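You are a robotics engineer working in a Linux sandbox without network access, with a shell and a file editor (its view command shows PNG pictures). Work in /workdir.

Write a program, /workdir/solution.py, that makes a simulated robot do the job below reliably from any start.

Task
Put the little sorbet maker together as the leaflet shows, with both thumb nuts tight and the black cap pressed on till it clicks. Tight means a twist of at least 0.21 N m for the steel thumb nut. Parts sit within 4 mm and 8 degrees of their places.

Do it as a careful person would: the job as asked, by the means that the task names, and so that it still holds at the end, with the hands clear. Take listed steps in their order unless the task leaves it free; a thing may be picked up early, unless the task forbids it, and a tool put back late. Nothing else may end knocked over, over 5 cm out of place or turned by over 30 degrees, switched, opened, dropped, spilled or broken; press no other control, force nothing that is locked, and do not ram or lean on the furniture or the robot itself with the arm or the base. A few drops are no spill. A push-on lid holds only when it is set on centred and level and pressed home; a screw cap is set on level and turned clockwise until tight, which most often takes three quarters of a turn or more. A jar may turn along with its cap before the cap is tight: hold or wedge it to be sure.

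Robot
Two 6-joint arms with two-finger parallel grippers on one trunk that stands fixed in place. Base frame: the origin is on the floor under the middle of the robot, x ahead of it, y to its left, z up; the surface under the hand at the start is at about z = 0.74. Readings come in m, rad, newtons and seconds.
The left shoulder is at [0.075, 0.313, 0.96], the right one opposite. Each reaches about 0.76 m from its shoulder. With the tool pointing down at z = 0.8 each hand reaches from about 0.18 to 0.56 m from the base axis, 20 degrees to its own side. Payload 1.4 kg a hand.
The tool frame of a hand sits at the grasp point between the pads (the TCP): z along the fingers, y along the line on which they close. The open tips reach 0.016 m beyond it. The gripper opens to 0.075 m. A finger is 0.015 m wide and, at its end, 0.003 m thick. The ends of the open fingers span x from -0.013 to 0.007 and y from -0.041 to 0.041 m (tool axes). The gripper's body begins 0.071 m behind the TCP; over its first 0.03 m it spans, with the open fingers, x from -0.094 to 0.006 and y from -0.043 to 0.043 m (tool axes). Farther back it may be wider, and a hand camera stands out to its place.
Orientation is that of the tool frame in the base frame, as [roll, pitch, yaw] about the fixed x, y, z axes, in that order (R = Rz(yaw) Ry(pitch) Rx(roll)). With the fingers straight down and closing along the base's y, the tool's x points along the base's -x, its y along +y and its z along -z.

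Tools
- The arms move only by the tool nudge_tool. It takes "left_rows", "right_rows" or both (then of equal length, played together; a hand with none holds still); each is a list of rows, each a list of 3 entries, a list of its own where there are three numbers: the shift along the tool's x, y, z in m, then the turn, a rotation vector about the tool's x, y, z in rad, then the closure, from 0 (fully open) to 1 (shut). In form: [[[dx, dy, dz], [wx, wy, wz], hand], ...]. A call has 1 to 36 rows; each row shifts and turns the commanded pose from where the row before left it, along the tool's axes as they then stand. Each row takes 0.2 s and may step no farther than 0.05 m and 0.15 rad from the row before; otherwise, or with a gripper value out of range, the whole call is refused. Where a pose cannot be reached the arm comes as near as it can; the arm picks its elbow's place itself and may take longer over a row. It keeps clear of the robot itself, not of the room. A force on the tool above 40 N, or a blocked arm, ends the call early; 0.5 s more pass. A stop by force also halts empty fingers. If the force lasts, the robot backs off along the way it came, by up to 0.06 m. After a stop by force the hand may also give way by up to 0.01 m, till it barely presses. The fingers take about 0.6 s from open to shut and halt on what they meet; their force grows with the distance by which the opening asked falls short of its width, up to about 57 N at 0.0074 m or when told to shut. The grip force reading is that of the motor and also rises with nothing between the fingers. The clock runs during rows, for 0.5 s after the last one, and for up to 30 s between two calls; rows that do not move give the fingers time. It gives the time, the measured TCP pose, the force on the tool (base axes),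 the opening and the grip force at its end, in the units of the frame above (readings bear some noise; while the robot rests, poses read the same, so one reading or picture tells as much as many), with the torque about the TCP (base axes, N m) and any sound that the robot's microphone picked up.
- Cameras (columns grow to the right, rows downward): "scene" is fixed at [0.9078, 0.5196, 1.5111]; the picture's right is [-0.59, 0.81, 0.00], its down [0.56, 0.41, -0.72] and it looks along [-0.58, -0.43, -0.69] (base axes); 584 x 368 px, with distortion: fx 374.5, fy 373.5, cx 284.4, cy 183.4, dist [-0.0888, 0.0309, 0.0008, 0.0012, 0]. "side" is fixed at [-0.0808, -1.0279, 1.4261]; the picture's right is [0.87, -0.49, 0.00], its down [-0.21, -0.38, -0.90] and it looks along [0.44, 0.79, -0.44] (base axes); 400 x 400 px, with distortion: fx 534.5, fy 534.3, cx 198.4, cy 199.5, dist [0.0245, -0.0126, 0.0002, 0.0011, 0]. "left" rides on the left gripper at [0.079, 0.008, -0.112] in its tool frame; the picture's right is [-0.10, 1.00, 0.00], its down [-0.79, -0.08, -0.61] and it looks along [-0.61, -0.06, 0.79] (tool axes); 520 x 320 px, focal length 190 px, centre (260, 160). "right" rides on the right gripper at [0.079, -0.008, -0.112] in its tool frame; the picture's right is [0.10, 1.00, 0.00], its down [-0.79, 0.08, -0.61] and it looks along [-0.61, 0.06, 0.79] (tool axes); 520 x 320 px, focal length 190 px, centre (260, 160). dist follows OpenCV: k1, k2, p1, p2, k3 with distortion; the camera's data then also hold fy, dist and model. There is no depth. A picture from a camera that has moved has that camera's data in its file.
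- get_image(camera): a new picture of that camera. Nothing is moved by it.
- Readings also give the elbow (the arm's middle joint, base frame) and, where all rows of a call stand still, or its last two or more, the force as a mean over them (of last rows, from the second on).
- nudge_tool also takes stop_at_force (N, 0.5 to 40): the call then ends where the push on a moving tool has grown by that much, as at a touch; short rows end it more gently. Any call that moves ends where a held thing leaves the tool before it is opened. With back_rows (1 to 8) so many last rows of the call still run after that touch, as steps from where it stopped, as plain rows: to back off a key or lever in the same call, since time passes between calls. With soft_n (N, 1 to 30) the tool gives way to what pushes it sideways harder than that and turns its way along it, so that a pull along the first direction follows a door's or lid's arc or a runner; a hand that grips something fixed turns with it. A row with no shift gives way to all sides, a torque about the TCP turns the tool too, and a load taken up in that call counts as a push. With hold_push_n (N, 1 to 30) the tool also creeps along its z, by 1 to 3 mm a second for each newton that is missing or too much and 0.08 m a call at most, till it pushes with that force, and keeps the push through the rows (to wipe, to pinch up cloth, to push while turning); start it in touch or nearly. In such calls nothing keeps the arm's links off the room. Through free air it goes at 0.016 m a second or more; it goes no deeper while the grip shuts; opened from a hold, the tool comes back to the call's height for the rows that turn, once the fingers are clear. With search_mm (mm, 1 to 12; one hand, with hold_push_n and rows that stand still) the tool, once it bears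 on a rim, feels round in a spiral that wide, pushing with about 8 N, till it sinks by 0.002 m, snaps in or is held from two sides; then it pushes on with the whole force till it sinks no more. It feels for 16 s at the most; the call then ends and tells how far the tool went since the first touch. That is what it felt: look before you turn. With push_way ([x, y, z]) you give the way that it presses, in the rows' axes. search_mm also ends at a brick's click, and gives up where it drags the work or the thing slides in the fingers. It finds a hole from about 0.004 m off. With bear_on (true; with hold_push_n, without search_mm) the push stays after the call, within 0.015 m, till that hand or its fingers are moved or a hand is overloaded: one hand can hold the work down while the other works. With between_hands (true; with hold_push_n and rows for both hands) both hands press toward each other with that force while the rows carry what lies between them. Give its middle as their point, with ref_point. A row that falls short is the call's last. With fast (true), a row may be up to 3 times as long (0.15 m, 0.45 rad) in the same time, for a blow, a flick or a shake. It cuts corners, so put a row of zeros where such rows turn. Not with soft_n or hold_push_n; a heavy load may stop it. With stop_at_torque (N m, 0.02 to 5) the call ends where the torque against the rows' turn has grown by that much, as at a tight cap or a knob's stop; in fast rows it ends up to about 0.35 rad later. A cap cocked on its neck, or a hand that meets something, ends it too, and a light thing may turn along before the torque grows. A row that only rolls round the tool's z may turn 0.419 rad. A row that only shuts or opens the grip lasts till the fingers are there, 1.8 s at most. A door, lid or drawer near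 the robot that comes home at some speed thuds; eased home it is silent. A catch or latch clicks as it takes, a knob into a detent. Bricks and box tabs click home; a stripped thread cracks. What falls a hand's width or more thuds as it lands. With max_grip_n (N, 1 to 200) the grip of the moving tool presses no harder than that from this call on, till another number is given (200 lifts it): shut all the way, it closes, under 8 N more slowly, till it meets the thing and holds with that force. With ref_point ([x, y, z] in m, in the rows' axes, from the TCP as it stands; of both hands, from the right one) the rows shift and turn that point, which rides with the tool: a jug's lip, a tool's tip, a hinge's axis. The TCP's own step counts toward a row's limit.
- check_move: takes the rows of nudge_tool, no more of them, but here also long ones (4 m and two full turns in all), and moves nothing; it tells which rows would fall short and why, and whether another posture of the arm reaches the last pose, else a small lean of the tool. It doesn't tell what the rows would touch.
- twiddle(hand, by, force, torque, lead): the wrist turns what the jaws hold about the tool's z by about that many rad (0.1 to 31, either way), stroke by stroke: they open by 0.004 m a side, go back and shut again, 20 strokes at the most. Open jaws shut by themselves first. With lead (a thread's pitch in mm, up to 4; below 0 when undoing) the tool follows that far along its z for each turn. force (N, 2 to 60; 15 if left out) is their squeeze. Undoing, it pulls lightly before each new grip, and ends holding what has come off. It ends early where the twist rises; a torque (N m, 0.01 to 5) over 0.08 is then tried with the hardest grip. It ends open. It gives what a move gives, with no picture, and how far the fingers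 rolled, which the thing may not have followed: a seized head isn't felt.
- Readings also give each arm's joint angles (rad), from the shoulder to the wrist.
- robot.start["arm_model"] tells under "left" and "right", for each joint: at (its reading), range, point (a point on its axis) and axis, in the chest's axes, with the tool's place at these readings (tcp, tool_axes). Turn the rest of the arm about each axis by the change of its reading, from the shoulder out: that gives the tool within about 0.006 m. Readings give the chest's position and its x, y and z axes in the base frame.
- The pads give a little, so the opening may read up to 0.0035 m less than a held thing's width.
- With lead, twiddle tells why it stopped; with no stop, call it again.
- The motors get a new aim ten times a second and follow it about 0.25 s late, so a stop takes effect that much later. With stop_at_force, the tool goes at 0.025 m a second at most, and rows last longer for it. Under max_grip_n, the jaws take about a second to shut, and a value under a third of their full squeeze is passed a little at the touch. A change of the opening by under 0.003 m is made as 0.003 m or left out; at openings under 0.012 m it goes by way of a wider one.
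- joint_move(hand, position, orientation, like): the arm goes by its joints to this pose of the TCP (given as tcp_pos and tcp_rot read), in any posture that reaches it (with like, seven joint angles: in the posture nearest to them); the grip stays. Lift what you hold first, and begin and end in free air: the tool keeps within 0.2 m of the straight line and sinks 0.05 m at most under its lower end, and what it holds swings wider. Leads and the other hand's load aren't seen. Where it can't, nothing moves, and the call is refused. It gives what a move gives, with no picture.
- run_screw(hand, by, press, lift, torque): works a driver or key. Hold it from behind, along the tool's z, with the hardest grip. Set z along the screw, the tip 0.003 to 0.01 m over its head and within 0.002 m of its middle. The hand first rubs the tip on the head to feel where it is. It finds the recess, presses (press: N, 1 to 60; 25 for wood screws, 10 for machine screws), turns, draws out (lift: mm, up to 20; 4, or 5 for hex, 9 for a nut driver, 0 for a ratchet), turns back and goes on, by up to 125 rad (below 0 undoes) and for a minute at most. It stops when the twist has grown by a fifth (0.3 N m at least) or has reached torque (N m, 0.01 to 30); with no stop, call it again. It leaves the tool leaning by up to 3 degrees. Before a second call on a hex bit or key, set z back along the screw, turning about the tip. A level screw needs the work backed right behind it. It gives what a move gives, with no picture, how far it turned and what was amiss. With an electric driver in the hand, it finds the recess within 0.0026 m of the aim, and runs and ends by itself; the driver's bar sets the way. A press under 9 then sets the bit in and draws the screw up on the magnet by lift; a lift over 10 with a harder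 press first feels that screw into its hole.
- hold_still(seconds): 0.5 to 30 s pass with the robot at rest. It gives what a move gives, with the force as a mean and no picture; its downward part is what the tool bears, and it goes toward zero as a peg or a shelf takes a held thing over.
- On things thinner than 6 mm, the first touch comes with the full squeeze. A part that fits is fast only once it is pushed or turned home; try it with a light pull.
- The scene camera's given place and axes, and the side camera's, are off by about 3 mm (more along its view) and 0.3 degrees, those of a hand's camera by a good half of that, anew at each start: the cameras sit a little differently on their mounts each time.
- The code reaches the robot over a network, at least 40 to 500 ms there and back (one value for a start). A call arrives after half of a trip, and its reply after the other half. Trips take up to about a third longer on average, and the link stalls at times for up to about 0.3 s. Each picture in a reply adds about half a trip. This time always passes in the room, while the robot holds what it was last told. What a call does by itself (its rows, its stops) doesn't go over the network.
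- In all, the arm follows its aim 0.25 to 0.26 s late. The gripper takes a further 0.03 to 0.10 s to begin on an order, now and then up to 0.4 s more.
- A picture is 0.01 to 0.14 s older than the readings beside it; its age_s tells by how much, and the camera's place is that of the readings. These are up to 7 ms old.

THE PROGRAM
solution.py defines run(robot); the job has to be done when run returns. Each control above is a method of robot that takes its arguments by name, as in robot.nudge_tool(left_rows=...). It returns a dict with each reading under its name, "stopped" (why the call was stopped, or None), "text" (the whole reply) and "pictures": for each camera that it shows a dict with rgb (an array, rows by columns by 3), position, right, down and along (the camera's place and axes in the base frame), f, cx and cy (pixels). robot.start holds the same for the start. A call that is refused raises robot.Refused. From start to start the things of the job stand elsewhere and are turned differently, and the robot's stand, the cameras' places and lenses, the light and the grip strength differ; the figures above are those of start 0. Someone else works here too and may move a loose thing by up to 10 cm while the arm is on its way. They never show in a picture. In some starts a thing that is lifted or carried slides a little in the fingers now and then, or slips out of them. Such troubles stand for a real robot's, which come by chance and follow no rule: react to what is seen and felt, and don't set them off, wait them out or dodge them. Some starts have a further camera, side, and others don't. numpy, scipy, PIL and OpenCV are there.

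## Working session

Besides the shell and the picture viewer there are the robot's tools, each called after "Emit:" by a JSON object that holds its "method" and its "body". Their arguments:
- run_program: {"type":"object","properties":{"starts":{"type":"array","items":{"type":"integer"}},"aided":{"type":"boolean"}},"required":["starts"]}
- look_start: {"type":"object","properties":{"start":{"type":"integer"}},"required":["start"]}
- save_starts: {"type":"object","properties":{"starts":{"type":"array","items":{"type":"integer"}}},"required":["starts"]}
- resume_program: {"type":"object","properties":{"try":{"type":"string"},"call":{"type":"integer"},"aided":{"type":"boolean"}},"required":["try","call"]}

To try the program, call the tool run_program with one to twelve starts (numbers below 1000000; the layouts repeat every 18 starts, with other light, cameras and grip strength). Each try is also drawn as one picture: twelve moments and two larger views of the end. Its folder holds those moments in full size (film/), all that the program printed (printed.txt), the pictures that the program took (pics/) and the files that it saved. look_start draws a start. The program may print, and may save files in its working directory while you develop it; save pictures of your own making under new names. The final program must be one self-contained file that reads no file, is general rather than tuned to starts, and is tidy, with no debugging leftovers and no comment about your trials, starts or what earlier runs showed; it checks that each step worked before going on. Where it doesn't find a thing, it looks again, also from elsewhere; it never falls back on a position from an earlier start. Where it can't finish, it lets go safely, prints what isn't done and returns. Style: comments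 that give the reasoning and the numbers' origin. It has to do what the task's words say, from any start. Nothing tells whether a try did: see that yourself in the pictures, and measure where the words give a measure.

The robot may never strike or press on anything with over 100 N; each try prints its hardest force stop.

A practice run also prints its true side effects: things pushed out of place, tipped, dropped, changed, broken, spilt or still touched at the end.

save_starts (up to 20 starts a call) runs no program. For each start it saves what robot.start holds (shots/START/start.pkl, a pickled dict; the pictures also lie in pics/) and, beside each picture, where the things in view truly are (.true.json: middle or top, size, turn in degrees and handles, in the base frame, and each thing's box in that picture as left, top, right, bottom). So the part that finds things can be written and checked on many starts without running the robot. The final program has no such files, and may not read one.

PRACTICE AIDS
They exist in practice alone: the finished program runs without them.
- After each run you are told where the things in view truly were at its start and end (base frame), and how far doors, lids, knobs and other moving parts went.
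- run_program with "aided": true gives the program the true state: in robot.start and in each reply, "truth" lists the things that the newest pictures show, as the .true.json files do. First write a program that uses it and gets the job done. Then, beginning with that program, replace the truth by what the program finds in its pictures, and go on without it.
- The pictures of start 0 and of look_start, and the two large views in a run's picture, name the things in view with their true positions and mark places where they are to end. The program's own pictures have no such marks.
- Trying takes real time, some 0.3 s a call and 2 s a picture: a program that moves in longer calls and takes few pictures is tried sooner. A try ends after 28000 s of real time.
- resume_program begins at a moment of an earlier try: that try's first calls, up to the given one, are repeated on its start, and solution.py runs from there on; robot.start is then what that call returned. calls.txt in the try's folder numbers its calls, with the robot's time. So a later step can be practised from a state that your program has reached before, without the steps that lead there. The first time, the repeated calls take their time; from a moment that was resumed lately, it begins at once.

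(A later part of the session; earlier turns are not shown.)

```bash
cd /workdir && awk 'length>128{print NR": "$0}' solution.py; grep -n "score" src/g_fit.py | head -20; sed -n 1,420p solution.py
```

```text
1203:         return [resting(shape, 5, [(8, 0), (16, 0)], [0, 8]) + resting(shape, 5, [(0.1, 0)], [8]), resting(shape, 5, [(0, 88), (0, -88), (-40, 180)], [0, 8])]
1438:     return [(width + MM, moved(shift(centre), np.r_[0, 0, 0, lean * DEG * np.cross(axis, EZ)]) @ shift(-centre) @ hands, costs + 3)
1791:         views, blockers = [self.imagine(arm, posture) for posture in q[room.gap(q) > 0.02][:count]], [arm_as_body(self.other(arm))]
1886:         self.hazards = [slab(centre, 0.1 + norm((shape.high - shape.low)[:2]) / 2, min(top_of(group), TABLE + 0.02 + shape.size))]
2059:         twist = (0.4 * np.sin(0.21 * rows) if self.step.shape is CRANK else 0.02 * np.sin(0.47 * rows)) * np.minimum(radius / 0.004, 1)
2283:         postures = [arm.reach(fitting.hand(*place)) for place in ((shape, height + HOVER), (PAIL, step.top), (PAIL, step.height))]
2505:         crank.pose, _ = search(views, CRANK, turned(np.arange(-30, 31, 1.5) * DEG), grid([0.002, 0.002, 0], MM), self.but(crank))
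2579:         return Move(costs.min(), arm, arm.held, arm.opening, opening, hand, goals[costs.argmin()]) if costs.min() < np.inf else Move()
24:    Each body gets a score (the share of its edges that is seen where it should
47:        body.score = found / (body.seen + 3)
95:    """Try each pose with each shift (base axes); returns the best pose and its score."""
96:    scores = np.zeros((len(poses), len(shifts)))
97:    for score, pose in zip(scores, poses):
112:            score += sample(cv2.matchTemplate(window, template, cv2.TM_CCORR), moves + margin)
114:        score /= total
115:    i, k = np.unravel_index(scores.argmax(), scores.shape)
116:    return shift(shifts[k]) @ poses[i], scores[i, k]
121:    scores = np.zeros(len(guesses))
127:            scores[part] += (sample(view.field, view.project(apply(guesses[part], points))[0]) * signs).sum((1, 2))
128:    old, new = (Body(body.shape, pose, [0.0012] * 3 + [0.015] * 3) for pose in (body.pose, guesses[scores.argmax()]))
131:    print('  reconsider', fmt(difference(old.pose, body.pose)), round(old.score, 2), fmt(difference(new.pose, body.pose)), round(new.score, 2), round(new.seen))  #dbg
132:    return new.pose if new.score > old.score + 0.03 + 0.5 / np.sqrt(new.seen + 1) else None
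196:            score = 0
204:                score = score + weight * cv2.log(np.maximum(total, 0) / np.float32(100 * len(picks)) + np.float32(0.03))
205:            score = np.exp(score / sum(weight for *_, weight in kinds))
206:            which[score > best] = i
207:            best = np.maximum(best, score)
import contextlib
import copy
import dataclasses
import functools
import itertools

import cv2
import numpy as np
from scipy import sparse
from scipy.ndimage import maximum_filter1d
from scipy.sparse.csgraph import connected_components
from scipy.spatial import ConvexHull
from scipy.spatial.transform import Rotation

# ----------------------------------------------------------------------------
# Geometry helpers. A pose is a 4x4 matrix; most helpers also take stacks.
# ----------------------------------------------------------------------------
EX, EY, EZ = np.eye(3)
DEG = np.pi / 180
MM = 0.001


def unit(v):
    return v / np.maximum(np.linalg.norm(v, axis=-1, keepdims=True), 1e-12)


def norm(v):
    return np.linalg.norm(v, axis=-1)


def wrap(angle, period=2 * np.pi):
    return (angle + period / 2) % period - period / 2


def shift(*xyz):
    """Pose that shifts by a vector, or by x, y, z."""
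    v = np.asarray(xyz[0] if len(xyz) == 1 else xyz, float)
    T = np.broadcast_to(np.eye(4), v.shape[:-1] + (4, 4)).copy()
    T[..., :3, 3] = v
    return T


def spin(axis, angle):
    """Pose that turns about the coordinate axis 0, 1 or 2."""
    angle = np.asarray(angle, float)
    T = np.broadcast_to(np.eye(4), angle.shape + (4, 4)).copy()
    i, j = (axis + 1) % 3, (axis + 2) % 3
    T[..., i, i] = T[..., j, j] = np.cos(angle)
    T[..., j, i] = np.sin(angle)
    T[..., i, j] = -np.sin(angle)
    return T


def make_pose(position, R):
    T = shift(position)
    T[..., :3, :3] = R
    return T


def inv(T):
    R = np.swapaxes(T[..., :3, :3], -1, -2)
    return make_pose(-(R @ T[..., :3, 3:])[..., 0], R)


def apply(T, points):
    return points @ np.swapaxes(T[..., :3, :3], -1, -2) + (T[..., None, :3, 3] if T.ndim > 2 else T[:3, 3])


def moved(T, step):
    """T shifted by step[:3] and turned about its own origin by step[3:] (base axes)."""
    return make_pose(T[:3, 3] + step[:3], Rotation.from_rotvec(step[3:]).as_matrix() @ T[:3, :3])


def difference(A, B):
    """The step for which moved(B, step) is A."""
    return np.r_[A[:3, 3] - B[:3, 3], Rotation.from_matrix(A[:3, :3] @ B[:3, :3].T).as_rotvec()]


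def carried(lever):
    """How a step of a pose shifts and turns another that is fixed to it, lever away (6x6)."""
    return np.block([[np.eye(3), np.cross(np.eye(3), lever).T], [np.zeros((3, 3)), np.eye(3)]])


def heading(T):
    """Turn about the vertical of a pose that stands about upright."""
    return np.arctan2(T[1, 0] - T[0, 1], T[0, 0] + T[1, 1])


def tilt(T):
    return np.arccos(np.clip(T[2, 2], -1, 1))


def upright(position, yaw=0.0):
    return shift(position) @ spin(2, yaw)


def line(A, B, step=0.01, turn=0.05):
    """Poses on the straight way from A (left out) to B."""
    d = difference(B, A)
    n = max(1, int(np.ceil(max(norm(d[:3]) / step, norm(d[3:]) / turn))))
    return np.array([moved(A, d * i / n) for i in range(1, n + 1)])


def grid(reach, step):
    """Points round zero, as far as reach (one number for each axis) and step apart."""
    axes = [np.arange(-(r // step), r // step + 1) * step for r in np.asarray(reach) + 1e-9]
    return np.stack(np.meshgrid(*axes), -1).reshape(-1, len(axes))


def ramp(count, rise):
    """count shares that go from 0 to 1 in the first rise steps, and back in the last."""
    return np.minimum(np.minimum(range(count), range(count)[::-1]) / rise, 1)


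class Trouble(Exception):
    """A step did not work; the text says what was seen or felt."""


class DeadEnd(Exception):
    """As Trouble, where trying again would not help."""


# ----------------------------------------------------------------------------
# Kinematics. Lengths and ranges are those of robot.start["arm_model"]. Both
# arms use the same joint signs here: swing, shoulder, elbow, wrist pitch, wrist
# yaw and roll, all zero with the upper arm upright and the tool pointing ahead.
# ----------------------------------------------------------------------------
SHOULDER = {"left": np.array([0.06, 0.3, 0.96]), "right": np.array([0.06, -0.3, 0.96])}
LINKS = np.array([[0, 0, 0], [0.02, 0, 0], [0, 0, 0.264], [0.245, 0, 0.06], [0.074, 0, 0], [0, 0, 0]])
JOINT_AXES = [2, 1, 1, 1, 2, 0]
FLANGE_TO_TCP = shift(0.1663, 0, -0.044) @ spin(1, np.pi / 2)
# The elbow's lower end is where the arm is almost straight, not its stop.
Q_MIN = np.array([-2.0, -1.53, -1.15, -1.535, -1.535, -2.059])
Q_MAX = np.array([2.0, 2.05, 1.48, 1.535, 1.535, 2.059])
# Rough masses of the links after the shoulder (kg), only to shape the sag.
LINK_MASS = np.array([1.47, 0.98, 0.47, 0.40, 0.70])
GRAVITY = -9.81 * EZ
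NO_LOAD = np.zeros(4)       # a load is its centre in the tool frame and its mass


def joint_frames(side, q):
    """The frames after each joint and, last, the TCP's: shape (..., 7, 4, 4)."""
    T, frames = shift(SHOULDER[side]), []
    for j in range(6):
        T = T @ shift(LINKS[j]) @ spin(JOINT_AXES[j], q[..., j])
        frames.append(T)
    return np.stack(frames + [T @ FLANGE_TO_TCP], -3)


def forward(side, q):
    return joint_frames(side, q)[..., 6, :, :]


def jacobian(frames, point):
    """Shift of a point on the hand and turn of the hand for each joint (6x6)."""
    axes = frames[range(6), :3, JOINT_AXES]
    return np.vstack([np.cross(axes, point - frames[:6, :3, 3]).T, axes.T])


def inverse(side, T):
    """Joint angles with the elbow up; NaN where the pose is too far away."""
    F = T @ inv(FLANGE_TO_TCP)
    wrist = F[..., :3, 3] - SHOULDER[side]
    swing = np.arctan2(wrist[..., 1], wrist[..., 0])
    R = spin(2, -swing) @ F
    pitch = wrap(np.arctan2(-R[..., 2, 0], R[..., 0, 0]) - 1.2) + 1.2
    yaw = np.arcsin(np.clip(R[..., 1, 0], -1, 1))
    roll = np.arctan2(-R[..., 1, 2], R[..., 1, 1])
    x = np.hypot(wrist[..., 0], wrist[..., 1]) - LINKS[1, 0] - LINKS[4, 0] * np.cos(pitch)
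    z = wrist[..., 2] + LINKS[4, 0] * np.sin(pitch)
    upper, fore = LINKS[2, 2], norm(LINKS[3])
    with np.errstate(invalid="ignore"):
        bend = np.arccos((x * x + z * z - upper ** 2 - fore ** 2) / (2 * upper * fore))
    shoulder = np.arctan2(x, z) - np.arctan2(fore * np.sin(bend), upper + fore * np.cos(bend))
    elbow = bend - np.arctan2(LINKS[3, 0], LINKS[3, 2])
    return np.stack([swing, shoulder, elbow, pitch - shoulder - elbow, yaw, roll], -1)


def joint_room(q):
    """Distance to the nearest joint limit (rad); below zero out of reach."""
    return np.nan_to_num(np.minimum(q - Q_MIN, Q_MAX - q), nan=-1).min(-1)


def gravity_torque(frames):
    """Torque of the links' weight on each joint."""
    origins = frames[..., :3, 3]
    hand = apply(frames[..., 6, :, :], np.array([[-0.04, 0, -0.09]]))
    centres = np.concatenate([(origins[..., 1:5, :] + origins[..., 2:6, :]) / 2, hand], -2)
    torques = []
    for j, first in enumerate([0, 0, 1, 2, 3, 4]):
        moment = LINK_MASS[first:] @ (centres[..., first:, :] - origins[..., j, None, :])
        torques.append((frames[..., j, :3, JOINT_AXES[j]] * np.cross(moment, GRAVITY)).sum(-1))
    return np.stack(torques, -1)


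# ----------------------------------------------------------------------------
# One arm: its readings, its calibration and the rows that move it.
# ----------------------------------------------------------------------------
# How far a moving joint trails its command, and half the play of its gear
# (rad); both measured by moving single joints to and fro under the camera.
FRICTION_LAG = np.array([5.0, 10.0, 10.0, 8.0, 7.5, 5.0]) * 1e-3
GEAR_PLAY = np.array([2.8, 0.65, 0.3, 0.2, 0.8, 0.8]) * 1e-3
# The joints' springiness (N m/rad), from how far they sag under the parts' weights.
STIFFNESS = np.array([80, 80, 80, 10, 10, 10])
# Half the play that the arm's own weight takes up, and the torque (N m) that it needs for that.
WEIGHT_PLAY = np.array([0, 5.0, 0, 2.0, 1.6, 0]) * 1e-3
PLAY_TORQUE = np.array([1, 0.3, 1, 0.08, 0.08, 1])
# Unknowns of the calibration: joint offsets, sag per N m, the place of the arm's foot and that of the camera
# on its mount. Their expected values and spreads are from fits to some thousand pictures in all postures.
OFFSET, SAG, FOOT, MOUNT = (slice(6 * i, 6 * i + 6) for i in range(4))
ERROR_MEAN = np.r_[[0, 0, -1, 0, 0, 0], [0, 0.8, 1.05, 4.2, 10.5, 45], [3, 0, -1, 0, -17, 0], [0] * 6] * 1e-3
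ERROR_SPREAD = np.r_[[7, 7, 7, 45, 25, 50], [0.001, 0.15, 0.4, 0.5, 1, 10], [11, 3, 3, 3, 6, 3],
                     [1.6, 1.6, 1.6, 2, 2, 6]] * 1e-3
FULL_OPENING = 0.075
EMPTY = 2.5 * MM    # the fingers close farther than this only on nothing; on the can's round wall they read 4 mm


def camera_pose(picture):
    u, _, vt = np.linalg.svd(np.array([picture[axis] for axis in ("right", "down", "along")]).T)
    return make_pose(picture["position"], u @ vt)


def camera_mount(side):
    """The hand camera's pose in the tool frame, as the readings have it."""
    sign = 1 if side == "left" else -1
    R = Rotation.from_euler("xyz", [-37.77, 0, 90 + sign * 5.6], degrees=True).as_matrix()
    return make_pose([0.079, sign * 0.0077, -0.1124], R)


class Arm:
    def __init__(self, robot, side):
        self.robot, self.side = robot, side
        self.errors = ERROR_MEAN.copy()
        self.way = np.zeros(6)      # each joint's last direction of travel, -1 to 1
        self.play = np.zeros(6)     # where each gear stands in its play, -1 to 1
        self.bias = np.zeros(6)     # command less reading, apart from friction
        self.skew = np.zeros(6)     # the camera's reading less the tool's, which is constant in the base frame
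        self.closure, self.load = 0.0, NO_LOAD
        self.held = self.grip = None    # the body in the fingers, and its pose in the tool frame
        self.first_grip = None          # that pose as it was when they closed, or after the body slid in them
        self.sounds = []
        self.read(robot.start)
        self.aim = forward(side, self.q)    # the commanded pose, which no reading tells
        self.goal = self.q.copy()           # the joint angles that the command should give

    def read(self, reply):
        side = self.side
        R = Rotation.from_euler("xyz", reply[side + "_tcp_rot"]).as_matrix()
        self.q = inverse(side, make_pose(reply[side + "_tcp_pos"], R))
        self.opening = reply[side + "_opening"]
        self.force = np.array(reply[side + "_ft_force"])
        self.torque = np.array(reply[side + "_ft_torque"])
        self.sounds.append(str(reply.get("heard")))
        self.reply = reply

    def angles(self, camera):
        """The joint readings that go with a reading of the camera's pose, which is less noisy than the tool's."""
        return inverse(self.side, moved(camera, -self.skew) @ inv(camera_mount(self.side)))

    def true_frames(self, q, play):
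        """Joint frames with the calibration's corrections applied."""
        e = self.errors
        torque = gravity_torque(joint_frames(self.side, q))
        frames = joint_frames(self.side, q + e[OFFSET] + e[SAG] * torque - GEAR_PLAY * play
                              + WEIGHT_PLAY * np.tanh(torque / PLAY_TORQUE))
        foot = shift(SHOULDER[self.side])
        return moved(foot, e[FOOT]) @ inv(foot) @ frames

    def mount(self):
        return moved(camera_mount(self.side), self.errors[MOUNT])

    @property
    def frames(self):
        return self.true_frames(self.q, self.play)

    @property
    def pose(self):
        """Where the TCP truly is."""
        return self.frames[6]

    @property
    def target(self):
        """Where the TCP was last sent."""
        return self.true_frames(self.goal, self.play)[6]

    def solve(self, T, play=0.0):
        """The joint readings at which the TCP truly is at T; NaN out of reach."""
        q = inverse(self.side, T)
        for _ in range(3):
            q = inverse(self.side, forward(self.side, q) @ inv(self.true_frames(q, play)[..., 6, :, :]) @ T)
        return q

    def reach(self, T):
        """As solve, for poses that the arm has to reach."""
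        q = self.solve(T, self.play)
        if not joint_room(q).min() > 0:
            raise Trouble(f"the {self.side} arm cannot reach where it has to go")
        return q

    def within_reach(self, poses, play):
        """The joint path through those of the poses that the arm reaches."""
        path = self.solve(poses, play)
        fine = joint_room(path) > 0.03      # the commands lie up to 0.02 rad beyond the path
        if fine.mean() < 0.5:
            raise Trouble(f"the {self.side} arm cannot reach where it has to go")
        return path[fine]

    def command(self, q, push=0.0):
        """The pose to ask for, so that the joints come to rest at q and push with this force at the load's centre."""
        frames = self.true_frames(q, 0.0)
        # The robot makes up for the weight of its links, but not for what the hand holds.
        torque = (push - self.load[3] * GRAVITY) @ jacobian(frames, apply(frames[6], self.load[:3]))[:3]
        return forward(self.side, np.clip(q + self.bias + FRICTION_LAG * self.way + torque / STIFFNESS, Q_MIN, Q_MAX))

    def rows(self, path, push=0.0):
        """Rows that lead the joints through path."""
        rows = []
        for q, pushing in zip(path, np.broadcast_to(push, (len(path), 3))):
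            change = q - self.goal
            self.way = np.clip(self.way + change / 0.003, -1, 1)
            self.play = np.clip(self.play + change / GEAR_PLAY, -1, 1)
            self.goal = q
            for aim in line(self.aim, self.command(q, pushing), 0.048, 0.145):
                # The robot rounds the rows; rounded here already, they add up to a known pose.
                step = difference(inv(self.aim) @ aim, np.eye(4))
                step = np.r_[step[:3].round(4), step[3:].round(3)]
                rows.append([step[:3].tolist(), step[3:].tolist(), float(self.closure)])
                self.aim = self.aim @ moved(np.eye(4), step)
        return rows

    def finger_rows(self, opening):
        """A row that only moves the fingers; it lasts till they are there."""
        self.closure = float(np.clip(1 - opening / FULL_OPENING, 0, 1))
        return [[[0.0] * 3, [0.0] * 3, self.closure]]

    def play_rows(self, rows, **options):
        """Returns why the rows were stopped early, if they were."""
        for first in range(0, len(rows), 36):
            self.read(self.robot.nudge_tool(**{self.side + "_rows": rows[first:first + 36]}, **options))
            # A row that is out of reach ends the call too, but only the reply's text tells of it.
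            if stopped := self.reply["stopped"] or ("out of reach" if "out of reach" in self.reply["text"] else None):
                self.relax()
                return stopped
        # Friction and light touches keep a joint off its goal by some hundredths of a radian at most.
        if np.abs(self.goal - self.q).max() > 0.15:
            self.relax()
            return "held back"
        return "emptied" if self.held and self.opening < EMPTY else None

    def follow(self, path, push=0.0, **options):
        """Play a joint path, 0.2 s a point."""
        return self.play_rows(self.rows(path, push), **options)

    def run(self, path, push=0.0):
        """Play a joint path on which nothing should stop the arm."""
        if stopped := self.follow(path, push):
            raise Trouble(f"the {self.side} arm was {stopped}")

    def relax(self):
        """Command the hand to where it is; after a stop the robot has changed the command in a way of its own."""
        self.freeze()
        self.aim = self.command(self.goal)
        self.resync()

    def learn(self):
        """In free air, take a little of what the joints still miss into the next commands; most of it is chance."""
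        self.bias += 0.1 * np.clip(self.goal - self.q, -0.015, 0.015)

    def resync(self):
        """Make sure of the commanded pose: unlike the rows, joint_move takes it as a whole."""
        angles = Rotation.from_matrix(self.aim[:3, :3]).as_euler("xyz")
        with contextlib.suppress(self.robot.Refused):
            self.read(self.robot.joint_move(hand=self.side, position=self.aim[:3, 3].tolist(),
                                            orientation=angles.tolist(), like=self.reply[self.side + "_joint angles"]))

    def glide(self, corners, pace=0.13):
        """Straight joint moves from corner to corner, each begun and ended gently."""
        path = [self.goal]
        for q in corners:
            n = int(np.ceil(np.abs(q - path[-1]).max() / pace)) + 3
            speeds = np.minimum(np.minimum(np.arange(n) + 0.7, np.arange(n)[::-1] + 0.3) / 2.5, 1)
            path += list(path[-1] + np.outer(np.cumsum(speeds) / speeds.sum(), q - path[-1]))
        return self.follow(path[1:])

    def freeze(self):
        """Command the joints to where they are, so that friction holds those that are not moved next."""
        self.goal, self.way = self.q.copy(), np.zeros(6)

    def straight(self, T, step=0.008):
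        """The joint path on which the TCP goes straight from its target to T."""
        return self.reach(line(self.target, T, step, 6 * step))

    def withdraw(self, way):
        """Shift the hand by way, or as far along it as the arm reaches."""
        path = self.solve(line(self.target, shift(way) @ self.target, 0.008), self.play)
        self.run(list(itertools.takewhile(lambda q: joint_room(q) > 0.01, path)))

# ----------------------------------------------------------------------------
# Pictures of the hand cameras, and the calibration of the arms from them.
# ----------------------------------------------------------------------------
# A finger in slices from its tip: z, from x, to x, thickness (tool frame, mm).
FINGER = np.array([[16, -5, 5, 3], [0, -13, 7, 7], [-55, -64, 13, 25], [-69, -94, 13, 27]]) * MM


def gripper_corners(opening):
    """Corners of the two fingers and of the gripper's body (tool frame)."""
    finger = np.array([[x, opening / 2 + y, z] for z, *xs, thick in FINGER for x in xs for y in (0, thick)])
    body = np.array(list(itertools.product([-0.094, 0.01], [-0.043, 0.043], [-0.069, -0.105])))
    return [finger, finger * [1, -1, 1], body]


GREEN, RED, BLACK = range(3)
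# What the calibration leaves unexplained in a picture's pose (m, rad): in its own postures, and in far other ones.
VIEW_SPREAD = np.array([0.4 * MM] * 3 + [0.0008] * 3)
LOOSE_VIEW = np.array([2.5 * MM] * 3 + [0.008] * 3)


class View:
    """A picture of a hand's camera, with the state of the arm when it was taken."""
```

```bash
cd /workdir && sed -n 420,935p solution.py
```

```text
    def __init__(self, arm, picture):
        self.arm, self.rgb, self.f = arm, picture["rgb"], picture["f"]
        # Array indices count from the middle of the first pixel.
        self.centre = np.array([picture["cx"], picture["cy"]]) - 0.5
        self.reading = camera_pose(picture)
        self.skew = difference(self.reading, forward(arm.side, arm.q) @ camera_mount(arm.side))
        self.q, self.play, self.opening = arm.angles(self.reading), arm.play.copy(), arm.opening
        self.rest = np.zeros(6)
        self.place(self.rest)
        self.spread, self.blockers = VIEW_SPREAD, []
        self.clear = np.pad(self.free_mask(3)[2:-2, 2:-2], 2)
        # Lightness and colour; the colour counts extra, as green on grey differs in little else.
        smooth = cv2.GaussianBlur(self.rgb.astype(np.float32), (0, 0), 0.6)
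        self.colour = cv2.cvtColor(smooth, cv2.COLOR_RGB2YCrCb) * np.float32([1, 1.5, 1.5])
        # How green, red and black each pixel is, up to 255. Wood has under 2.2 times as much red as green.
        r, g, b = np.moveaxis(smooth, 2, 0)
        tints = 14 * (g - r) / (r + g + 20) - 0.7, 8 * (r - 2.2 * g) / (r + g + b + 20) - 0.25, 2.5 - smooth.max(2) / 35
        self.tints = np.uint8(255 * np.clip(np.dstack(tints), 0, 1))
        self.faint = 5.0        # step in colour per pixel at which an edge counts half
        self.field = cv2.GaussianBlur(edge_field(self.colour, self.faint) * (self.clear > 0)[..., None], (0, 0), 0.8)

    def place(self, rest):
        """Set the camera's pose from the calibration and a small rest beyond it."""
        self.frames = self.arm.true_frames(self.q, self.play)
        self.camera = moved(self.frames[6] @ self.arm.mount(), rest)
        self.tool = self.camera @ inv(self.arm.mount())

    def set_camera(self, camera):
        self.rest = difference(camera, self.frames[6] @ self.arm.mount())
        self.place(self.rest)

    def by_errors(self):
        """Derivative of the camera's pose by the arm's calibration unknowns."""
        position, R = self.camera[:3, 3], self.tool[:3, :3]
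        joints = jacobian(self.frames, position)
        foot = carried(position - SHOULDER[self.arm.side])
        return np.hstack([joints, joints * gravity_torque(self.frames), foot, np.kron(np.eye(2), R)])

    def project(self, points):
        """Pixels and depths of points in the base frame."""
        c = (points - self.camera[:3, 3]) @ self.camera[:3, :3]
        return c[..., :2] / np.maximum(c[..., 2:], 1e-3) * self.f + self.centre, c[..., 2]

    def rays(self, pixels):
        c = np.concatenate([(pixels - self.centre) / self.f, np.ones(pixels.shape[:-1] + (1,))], -1)
        return unit(c @ self.camera[:3, :3].T)

    def by_point(self, points):
        """Derivative of the pixels by the points: shape (n, 2, 3)."""
        R = self.camera[:3, :3]
        c = (points - self.camera[:3, 3]) @ R
        z = np.maximum(c[:, 2], 1e-3)[:, None, None]
        return self.f / z * (R.T[None, :2] - c[:, :2, None] / z * R[:, 2])

    def free_mask(self, margin):
        """Nonzero where the hand's own gripper does not cover the picture."""
        mask = np.full(self.rgb.shape[:2], 255, np.uint8)
        for corners in gripper_corners(self.opening):
            pixels = self.project(apply(self.tool, corners))[0]
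            cv2.fillConvexPoly(mask, cv2.convexHull(np.round(pixels).astype(np.int32)), 0)
        mask[280:, 150:370] = 0     # the wrist behind the body
        return cv2.erode(mask, cv2.getStructuringElement(cv2.MORPH_ELLIPSE, (2 * margin + 1,) * 2))


def find_features(view):
    sift = cv2.SIFT_create(1500, contrastThreshold=0.02, enable_precise_upscale=True)
    keys, codes = sift.detectAndCompute(cv2.cvtColor(view.rgb, cv2.COLOR_RGB2GRAY), view.free_mask(9))
    return np.array([key.pt for key in keys]), np.sqrt(codes / codes.sum(1, keepdims=True))


def match_features(a, b, features_a, features_b, gate):
    """Index pairs of like features whose rays pass each other within gate (rad)."""
    (pixels_a, codes_a), (pixels_b, codes_b) = features_a, features_b
    rays_a, rays_b = a.rays(pixels_a), b.rays(pixels_b)
    base = unit(b.camera[:3, 3] - a.camera[:3, 3])
    possible = ((np.abs(unit(np.cross(base, rays_a)) @ rays_b.T) < gate) & (rays_a @ rays_b.T > 0.5)
                & ((rays_a @ base)[:, None] - rays_b @ base > -gate))
    cost = np.where(possible, 2 - 2 * codes_a @ codes_b.T, 4)
    best, second = np.partition(cost, 1, axis=1)[:, :2].T
    partner = cost.argmin(1)
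    i = np.flatnonzero((best < 0.64 * second) & (best < 0.22) & (cost.argmin(0)[partner] == np.arange(len(cost))))
    j = partner[i]
    if gate > 0.05:
        # While the poses are still degrees off, the pairs must agree among themselves.
        if len(i) < 15:
            return i[:0], j[:0]
        _, agree = cv2.findEssentialMat((pixels_a[i] - a.centre) / a.f, (pixels_b[j] - b.centre) / b.f, np.eye(3),
                                        cv2.USAC_ACCURATE, 0.999, 0.8 / a.f)
        keep = agree[:, 0] > 0 if agree is not None and agree.sum() >= 12 else np.zeros(len(i), bool)
        i, j = i[keep], j[keep]
    return i, j


def feature_tracks(views, features, gate):
    """Features that show the same point: view index, point index and pixel of each."""
    starts = np.cumsum([0] + [len(pixels) for pixels, _ in features])
    links = [np.zeros((0, 2), int)]
    for m, n in itertools.combinations(range(len(views)), 2):
        if views[m].camera[:3, 2] @ views[n].camera[:3, 2] > 0.4:
            i, j = match_features(views[m], views[n], features[m], features[n], gate)
            links.append(np.c_[i + starts[m], j + starts[n]])
    links = np.vstack(links)
    graph = sparse.coo_matrix((np.ones(len(links)), links.T), shape=(starts[-1],) * 2)
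    count, point = connected_components(graph, directed=False)
    view = np.repeat(np.arange(len(views)), np.diff(starts))
    size = np.bincount(point)
    distinct = np.bincount(np.unique(point * len(views) + view) // len(views), minlength=count)
    keep = (size[point] >= 2) & (distinct[point] == size[point])
    return view[keep], np.unique(point[keep], return_inverse=True)[1], np.vstack([f[0] for f in features])[keep]


def feature_equations(views, tracks, scale):
    """Normal equations for the cameras' poses, the points triangulated and taken out."""
    view, point, pixels = tracks
    count = point.max() + 1
    origin = np.array([v.camera[:3, 3] for v in views])[view]

    def per_point(values):
        total = np.zeros((count,) + values.shape[1:])
        np.add.at(total, point, values)
        return total

    rays, miss, by_point = np.zeros((len(view), 3)), np.zeros((len(view), 2)), np.zeros((len(view), 2, 3))
    for k, v in enumerate(views):
        rays[view == k] = v.rays(pixels[view == k])
    across = np.eye(3) - rays[:, :, None] * rays[:, None]
    points = np.linalg.solve(per_point(across) + 1e-7 * np.eye(3), per_point(across @ origin[..., None]))[..., 0]
    depth = np.zeros(len(view))
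    for repeat in range(3):
        for k, v in enumerate(views):
            own = view == k
            seen, depth[own] = v.project(points[point[own]])
            miss[own], by_point[own] = seen - pixels[own], v.by_point(points[point[own]])
        in_front = per_point(1.0 * ((depth < 0.08) | (depth > 20)))[point] == 0
        weight = in_front / (1 + (miss ** 2).sum(1) / scale ** 2) ** 2 / 0.3 ** 2
        weighted = np.swapaxes(by_point, 1, 2) * weight[:, None, None]
        spread = np.linalg.inv(per_point(weighted @ by_point) + 0.01 * np.eye(3))
        step = -(spread @ per_point(weighted @ miss[..., None]))[..., 0]
        if repeat < 2:
            points += step
    miss += (by_point @ step[point][..., None])[..., 0]
    by_camera = np.concatenate([-by_point, np.cross(by_point, (points[point] - origin)[:, None])], 2)
    weighted = np.swapaxes(by_camera, 1, 2) * weight[:, None, None]
    coupling = np.zeros((len(views), 6, count, 3))
    coupling[view, :, point, :] = weighted @ by_point
    coupling = coupling.reshape(-1, count, 3)
    H = -np.einsum("apj,pjk->apk", coupling, spread).reshape(len(coupling), -1) @ coupling.reshape(len(coupling), -1).T
    g = np.zeros(6 * len(views))
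    for k in range(len(views)):
        own, block = view == k, slice(6 * k, 6 * k + 6)
        H[block, block] += (weighted[own] @ by_camera[own]).sum(0)
        g[block] = (weighted[own] @ miss[own][..., None]).sum(0)[:, 0]
    return H, g


# The spread of a body's pose when it stands on the table.
STANDING = np.array([0.05, 0.05, 0.5 * MM, 0.003, 0.003, 0.5])


def adjust(arms, views, H, g, bodies=()):
    """One step of the arms' error models, from normal equations for the cameras and for bodies on the table."""
    size, count = len(ERROR_MEAN) * len(arms), len(views)
    A = np.hstack([np.zeros((len(g), size)), np.eye(len(g))])
    for k, view in enumerate(views):
        first = len(ERROR_MEAN) * arms.index(view.arm)
        A[6 * k:6 * k + 6, first:first + len(ERROR_MEAN)] = view.by_errors()
    standing = [difference(b.pose, upright([*b.position[:2], TABLE], heading(b.pose))) for b in bodies]
    off = np.concatenate([arm.errors - ERROR_MEAN for arm in arms] + [view.rest for view in views] + standing)
    stiffness = np.concatenate([ERROR_SPREAD] * len(arms) + [VIEW_SPREAD] * count + [STANDING] * len(bodies)) ** -2
    step = -np.linalg.solve(A.T @ H @ A + np.diag(stiffness), A.T @ g + stiffness * off)
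    for arm, change in zip(arms, np.split(step[:size], len(arms))):
        arm.errors = arm.errors + change
    changes = step[size:].reshape(-1, 6)
    for view, change in zip(views, changes):
        view.rest = view.rest + change
        view.place(view.rest)
    for body, change in zip(bodies, changes[count:]):
        body.pose = moved(body.pose, change)


def calibrate(arms, views):
    """Fit both arms' error models to the features that the pictures share; returns these."""
    for arm in arms:
        arm.skew = np.mean([view.skew for view in views if view.arm is arm], 0)
    for view in views:
        view.q = view.arm.angles(view.reading)
        view.place(view.rest)
    features = [find_features(view) for view in views]
    # The first matches allow for the 6 degrees by which the readings may be off.
    for gate, scales in ((0.14, (8, 6, 4, 3, 2, 1.5, 1, 1)), (0.008, (1, 0.8, 0.8, 0.8))):
        tracks = feature_tracks(views, features, gate)
        if len(tracks[0]) < 50:
            raise Trouble("the pictures show too little to calibrate the arms")
        for scale in scales:
            adjust(arms, views, *feature_equations(views, tracks, scale))
    return tracks


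def level(arms, views, tracks, bodies):
    """Calibrate on, with bodies that stand on the table; that also makes the table level, at its nominal height."""
    for reach in (2, 1.5, 1, 1):
        # The shapes are a few tenths of a millimetre off all over, so their many edges count less.
        H, g = (0.03 * part for part in edge_equations(views, bodies, (), reach))
        by_features, pull = feature_equations(views, tracks, 0.8)
        H[:len(pull), :len(pull)] += by_features
        g[:len(pull)] += pull
        adjust(arms, views, H, g, bodies)

# ----------------------------------------------------------------------------
# Shapes: the edges that a picture should show of a thing, and what it hides.
# ----------------------------------------------------------------------------
class Shape:
    """A thing made of turned and prismatic pieces; sizes are given in mm."""

    def __init__(self, name, spacing=1.5, folds=0):
        self.name, self.spacing = name, spacing * MM
        self.folds = folds      # how often it looks the same in a full turn; 0 if it is round
        self.points, self.tangents, self.hull = np.zeros((3, 0, 3))     # its sharp edges, and all its extremes
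        self.walls, self.discs, self.bends, self.blocks, self.pinches, self.spots = [], [], [], [], [], {}

    def add(self, points, tangents):
        self.points = np.vstack([self.points, points])
        self.tangents = np.vstack([self.tangents, np.broadcast_to(tangents, points.shape)])
        return self.cover(points)

    def cover(self, points):
        self.hull = np.vstack([self.hull, points])
        self.low, self.high = self.hull.min(0), self.hull.max(0)
        self.middle, self.size = (self.low + self.high) / 2, norm(self.high - self.low)
        return self

    def shares(self, length):
        n = max(2, round(length / self.spacing))
        return (np.arange(n) + 0.5) / n

    def edge(self, a, b):
        a, b = np.array(a) * MM, np.array(b) * MM
        return self.add(a + np.outer(self.shares(norm(b - a)), b - a), unit(b - a))

    def outline(self, corners, z):
        for a, b in zip(corners, np.roll(corners, -1, 0)):
            self.edge([*a, z], [*b, z])
        return self

    def ring(self, radius, z, at):
        """Points on a level circle, and their outward directions."""
        angle = 2 * np.pi * self.shares(2 * np.pi * radius * MM)
        out = np.c_[np.cos(angle), np.sin(angle), 0 * angle]
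        return (radius * out + [*at, z]) * MM, out

    def circle(self, radius, z, at=(0, 0)):
        points, out = self.ring(radius, z, at)
        return self.add(points, np.cross(EZ, out))

    def turned(self, profile, at=(0, 0), smooth=()):
        """A piece turned about z from (radius, z) points; smooth ones show only where they are its outline."""
        for i, (radius, z) in enumerate(profile):
            points, out = self.ring(radius, z, at)
            self.cover(points)
            if radius > 0 and i not in smooth:
                self.add(points, np.cross(EZ, out))
            elif radius > 0 and 0 < i < len(profile) - 1:
                normals = [dz * out - dr * EZ for dr, dz in np.diff(profile[i - 1:i + 2], axis=0)]
                self.bends.append((points, np.cross(EZ, out), np.array(normals)))
        for (r0, z0), (r1, z1) in itertools.pairwise(np.array(profile) * MM):
            (self.discs if z0 == z1 else self.walls).append((np.array([*at, 0]) * MM, r0, z0, r1, z1))
        return self

    def prism(self, corners, z0, z1):
        self.outline(corners, z0).outline(corners, z1)
        for corner in corners:
            self.edge([*corner, z0], [*corner, z1])
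        return self.block(np.array([[*corner, z] for corner in corners for z in (z0, z1)]) * MM)

    def box(self, x, y, z):
        return self.prism(rectangle(x, y), *z)

    def block(self, corners):
        """A convex piece (m) that hides things but adds no edges."""
        self.blocks.append(np.unique(ConvexHull(corners).equations.round(6), axis=0))
        return self.cover(corners)

    def slab(self, x, y, z):
        return self.block(np.array(list(itertools.product(x, y, z))) * MM)

    def paint(self, tint, spots):
        """Spots inside the thing that show this tint from every side."""
        self.spots[tint] = np.array(spots) * MM
        return self

    def skin(self):
        """Points about a centimetre apart on the edges and round walls."""
        ring = np.array([[np.cos(a), np.sin(a), 0] for a in np.arange(0, 360, 15) * DEG])
        points = np.vstack([self.points] + [at + (r0 + (r1 - r0) * s) * ring + (z0 + (z1 - z0) * s) * EZ
                                            for at, r0, z0, r1, z1 in self.walls for s in np.linspace(0, 1, 10)])
        return points[np.unique(np.floor(points / 0.012), axis=0, return_index=True)[1]]

    def pinch(self, centre, axes, width, cost=0.0):
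        """A place to grip: its middle, the lines on which the fingers may close there, and its width."""
        for axis in np.atleast_2d(axes):
            self.pinches.append((np.array(centre) * MM, axis, width * MM, cost))
        return self

    def edges_from(self, eye):
        """Sharp edges and the outlines of round walls as seen from eye (own frame)."""
        points, tangents = [self.points], [self.tangents]
        for ring, along, normals in self.bends:
            outline = (normals * (eye - ring)).sum(2).prod(0) < 0
            points.append(ring[outline])
            tangents.append(along[outline])
        for at, r0, z0, r1, z1 in self.walls:
            x, y, z = eye - at
            share = (r0 + (r1 - r0) * (z - z0) / (z1 - z0)) / np.hypot(x, y)
            if z1 > z0 and abs(share) < 1:
                for angle in np.arctan2(y, x) + np.arccos(share) * np.array([-1, 1]):
                    out = np.array([np.cos(angle), np.sin(angle), 0])
                    a, b = at + r0 * out + z0 * EZ, at + r1 * out + z1 * EZ
                    points.append(a + np.outer(self.shares(norm(b - a)), b - a))
                    tangents.append(np.broadcast_to(unit(b - a), points[-1].shape))
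        return np.vstack(points), np.vstack(tangents)

    def hides(self, eye, points):
        """Which points lie behind this shape as seen from eye (own frame)."""
        ray = points - eye
        end = 1 - 1.2 * MM / norm(ray)      # a point on the surface does not hide itself
        hidden = np.zeros(len(points), bool)
        with np.errstate(divide="ignore", invalid="ignore"):
            for at, r0, z0, r1, z1 in self.walls:
                e, slope = eye - at, (r1 - r0) / (z1 - z0)
                radius = r0 + slope * (e[2] - z0)
                a = ray[:, 0] ** 2 + ray[:, 1] ** 2 - (slope * ray[:, 2]) ** 2
                b = ray[:, :2] @ e[:2] - radius * slope * ray[:, 2]
                root = np.sqrt(b * b - a * (e[:2] @ e[:2] - radius ** 2))
                for t in ((-b - root) / a, (-b + root) / a):
                    z = e[2] + t * ray[:, 2]
                    hidden |= (t > 0) & (t < end) & ((z - z0) * (z - z1) < 0)
            for at, r0, z, r1, _ in self.discs:
                t = (z - eye[2]) / ray[:, 2]
                radius = norm((eye - at + t[:, None] * ray)[:, :2])
                hidden |= (t > 0) & (t < end) & ((radius - r0) * (radius - r1) < 0)
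            for faces in self.blocks:
                speed = ray @ faces[:, :3].T
                t = -(faces[:, :3] @ eye + faces[:, 3] + 0.1 * MM) / speed
                hidden |= np.where(speed < 0, t, 0).max(1) < np.minimum(np.where(speed >= 0, t, 1).min(1), end)
        return hidden

    def distance(self, points):
        """Distance of points (own frame) from the surface; below zero inside a block."""
        least = np.full(len(points), np.inf)
        for at, r0, z0, r1, z1 in self.walls + self.discs:
            r, z = np.hypot(points[:, 0] - at[0], points[:, 1] - at[1]) - r0, points[:, 2] - z0
            t = np.clip((r * (r1 - r0) + z * (z1 - z0)) / ((r1 - r0) ** 2 + (z1 - z0) ** 2), 0, 1)
            least = np.minimum(least, np.hypot(r - t * (r1 - r0), z - t * (z1 - z0)))
        for faces in self.blocks:
            least = np.minimum(least, (faces[:, :3] @ points.T + faces[:, 3:]).max(0))
        return least


def rectangle(x, y):
    """Corners from two ranges; a single number is a width about zero."""
    (x0, x1), (y0, y1) = ((-v / 2, v / 2) if np.isscalar(v) else v for v in (x, y))
    return np.array([[x0, y0], [x1, y0], [x1, y1], [x0, y1]])


def hexagon(across_flats):
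    angle = np.arange(6) * 60 * DEG
    return across_flats / np.sqrt(3) * np.c_[np.cos(angle), np.sin(angle)]


class Body:
    """A shape at a pose.

    For a fit it also has the pose at which it is expected (in the frame of its base, if it rides
    on one) and the spread (m, rad; base axes) that it may have about that.
    """

    def __init__(self, shape, pose, spread=None, expected=None, base=None):
        self.shape, self.pose, self.spread = shape, pose, spread
        self.expected, self.base = pose if expected is None else expected, base
        self.score = self.seen = 0.0
        self.lost = False       # whether it has to be looked for anew

    @property
    def position(self):
        return self.pose[:3, 3]


def in_sight(view, points, bodies):
    """Which points are in the picture and hidden neither by bodies nor by a hand."""
    pixels, depth = view.project(points)
    keep = (depth > 0.02) & (sample(view.clear, pixels) > 252)
    eye = view.camera[:3, 3]
    rays = unit(points - eye)
    for body in [*bodies, *view.blockers]:
        # Only rays that pass through the ball round a body need the exact test.
        middle = apply(body.pose, body.shape.middle) - eye
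        near = keep & (middle @ middle - np.maximum(rays @ middle, 0) ** 2 < body.shape.size ** 2 / 4)
        if near.any():
            back = inv(body.pose)
            keep[near] = ~body.shape.hides(apply(back, eye), apply(back, points[near]))
    return keep


def visible_edges(view, body, others):
    """Edge points of body in sight: points, pixels, normals in the picture, weights."""
    points, tangents = body.shape.edges_from(apply(inv(body.pose), view.camera[:3, 3]))
    points, tangents = apply(body.pose, points), tangents @ body.pose[:3, :3].T
    keep = in_sight(view, points, [body, *others])
    points, pixels = points[keep], view.project(points[keep])[0]
    along = (view.by_point(points) @ tangents[keep][..., None])[..., 0]
    # Points that crowd in the picture tell no more than one every 3 pixels would.
    weights = np.minimum(norm(along) * body.shape.spacing / 3, 1)
    return points, pixels, unit(along)[:, ::-1] * [1, -1], weights


def sample(image, pixels):
    """Bilinear look-up; zero outside the picture."""
    flat = pixels.reshape(-1, 2).astype(np.float32)
    grid = np.pad(flat, ((0, -len(flat) % 1024 or 1024), (0, 0))).reshape(-1, 1024, 2)
    values = cv2.remap(image, grid, None, cv2.INTER_LINEAR)
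    return values.reshape(-1, *image.shape[2:])[:len(flat)].reshape(pixels.shape[:-1] + image.shape[2:])


# ----------------------------------------------------------------------------
# The parts, measured (mm) by fitting these shapes to close pictures of them.
# Each has its origin under its axis and z up, as it is to sit in the end.
# ----------------------------------------------------------------------------
TABLE = 0.74
STUD_X, STUD_TOP = 98, 197


def pail_shape():
    pail = Shape("pail", 2.5, folds=2)
    pail.turned([(0, 0), (71, 0), (83, 141), (74, 141), (63, 14), (0, 14)], smooth=[4])
    for radius, z in ((73, 16), (74, 31), (80.5, 106), (81.5, 120)):     # the two hoops
        pail.circle(radius, z)
    pail.turned([(51, 14), (51, 30), (43.3, 30), (43.3, 14)], smooth=[0, 3])    # the ring for the can
    for side in (1, -1):
        pail.box(sorted((80 * side, 113 * side)), 28.5, (159, 172))
        pail.box(sorted((80 * side, 88 * side)), 28, (87, 159))
        pail.turned([(4, 172), (4, STUD_TOP - 0.5), (0, STUD_TOP - 0.5)], at=(STUD_X * side, 0))
    return pail.paint(GREEN, [(x, y, 166) for x in (-106, -87, 87, 106) for y in (-9, 9)])


def dasher_shape():
    dasher = Shape("dasher", folds=2).turned([(5.8, 12), (5.8, 165), (0, 165)], smooth=[0])
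    dasher.box(9, 9, (165, 185)).turned([(3.4, 185), (3.4, 196), (0, 196)])
    dasher.box(72, 6, (0, 12)).box(6, 72, (0, 12)).box(48.6, 5.3, (87, 96)).box(5.3, 48.6, (51, 60))
    for side in (1, -1):
        blade = sorted((24.3 * side, 36.1 * side))
        dasher.box(blade, 6.4, (12, 102)).box(6.4, blade, (12, 66))
    return dasher


def bridge_shape():
    bridge = Shape("bridge", 2, folds=2).box(224, 30, (0, 12))
    for x, radius in ((-STUD_X, 4.9), (0, 7), (STUD_X, 4.9)):
        bridge.circle(radius, 0, (x, 0)).circle(radius, 12, (x, 0))
    return bridge.paint(GREEN, [(x, y, 8) for x in (-80, -55, -25, 25, 55, 80) for y in (-7, 7)])


def crank_shape():
    crank = Shape("crank", 1.2, folds=1).box(24, 24, (0, 18)).box((12, 73.5), 13.7, (11, 17))
    crank.outline(rectangle(10, 10), 0).outline(rectangle(10, 10), 18)
    crank.paint(GREEN, [(-8, 0, 9), (0, 8, 9), (0, -8, 9), (20, 0, 14), (35, 0, 14)])
    crank.paint(RED, [(66, 0, z) for z in (32, 40, 48, 56)])
    return crank.turned([(5.5, 17), (11, 34.5), (11, 57), (6, 66), (0, 66)], at=(66, 0), smooth=[1])


def bench_shape():
    """The fixed board for the small parts, and what stands round it and must be left alone."""
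    bench = Shape("bench", 4, folds=1).box((-160, 30), 250, (0, 8))
    for x, y, top in (((-20, 20), (55, 65), 20), ((-20, 20), (-65, -55), 20), ((-82, -42), (-42, -32), 19)):
        bench.box(x, y, (8, top))
    bench.box((-172, -122), (190, 480), (0, 8)).circle(68, 4, (-27, 256)).edge((67, -270, 0), (67, 150, 0))
    # The other kit's roof, column and small parts, and the other leaflets, which lean toward the robot.
    for x, y, top in (((-97, 43), (186, 326), 36), ((-164, -130), (202, 234), 94), ((-165, -129), (245, 480), 40),
                      ((67, 300), (-750, -272), 268), ((67, 300), (152, 650), 268)):
        bench.slab(x, y, (0, top))
    # Our leaflet leans back.
    bench.block(np.array([(x, y, z) for y in (-272, 152) for x, z in ((67, 0), (255, 268), (300, 268), (300, 0))]) * MM)
    return bench


BENCH, PAIL, DASHER, BRIDGE, CRANK = bench_shape(), pail_shape(), dasher_shape(), bridge_shape(), crank_shape()
BOARD = Shape("board", 2, folds=1).box((-160, 30), 250, (0, 8))
CAN = Shape("can", 2).turned([(0, 0), (42, 0), (42, 135), (40, 135), (40, 4), (0, 4)], smooth=[4])
LID = Shape("lid").turned([(0, 0), (38.5, 0), (38.5, 7), (46, 7), (46, 10.5), (14, 10.5), (14, 27), (6.7, 27),
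                           (6.7, 0)], smooth=[2, 8])
NUT = Shape("nut", 1, folds=6).prism(hexagon(25.5), 7, 18).turned([(4, 0), (9, 0), (9, 7)]).circle(4, 18)
CAP = Shape("cap", 1).turned([(0, 0), (10.8, 0), (10.8, 14.5), (9.3, 17), (5.5, 19.2), (0, 20.2)], smooth=[2, 3, 4])
CAP.paint(BLACK, grid([5, 5, 0], 5) + [0, 0, 10])
TALL = PAIL, CAN, DASHER


def level_axes(step, end=180):
    angle = np.arange(0, end, step) * DEG
    return np.c_[np.cos(angle), np.sin(angle), 0 * angle]


# The can is wider than the gripper opens, so it is taken by its wall. A higher cost marks a less firm hold.
CAN.pinch((41, 0, 124), EX, 2)
DASHER.pinch((0, 0, 154), level_axes(15), 12)
LID.pinch((0, 0, 20), EX, 28)
BRIDGE.pinch((0, 0, 7), EY, 30).pinch((0, 0, 6), EZ, 12, cost=3)
BRIDGE.pinch((0, 0, 10), EY, 30, cost=2).pinch((12, 0, 9), EY, 30, cost=8)
CRANK.pinch((0, 0, 11), EY, 24).pinch((66, 0, 46), level_axes(15), 22, cost=6).pinch((0, 0, 9), EZ, 18, cost=6)
# On the corners that the pictures show of a nut the fingers close to 25 mm and hold flat; on its sides, only to 28.
NUT.pinch((0, 0, 13), EX, 28.9).pinch((0, 0, 13), level_axes(15, 60)[1:], 28.9, cost=3).pinch((0, 0, 9), EX, 28.9, cost=6)
CAP.pinch((0, 0, 10), EX, 22)

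# ----------------------------------------------------------------------------
# Fitting shapes to pictures. Most parts are bright steel that mirrors the room,
# so only edges count, whichever side of them is the lighter.
# ----------------------------------------------------------------------------
```

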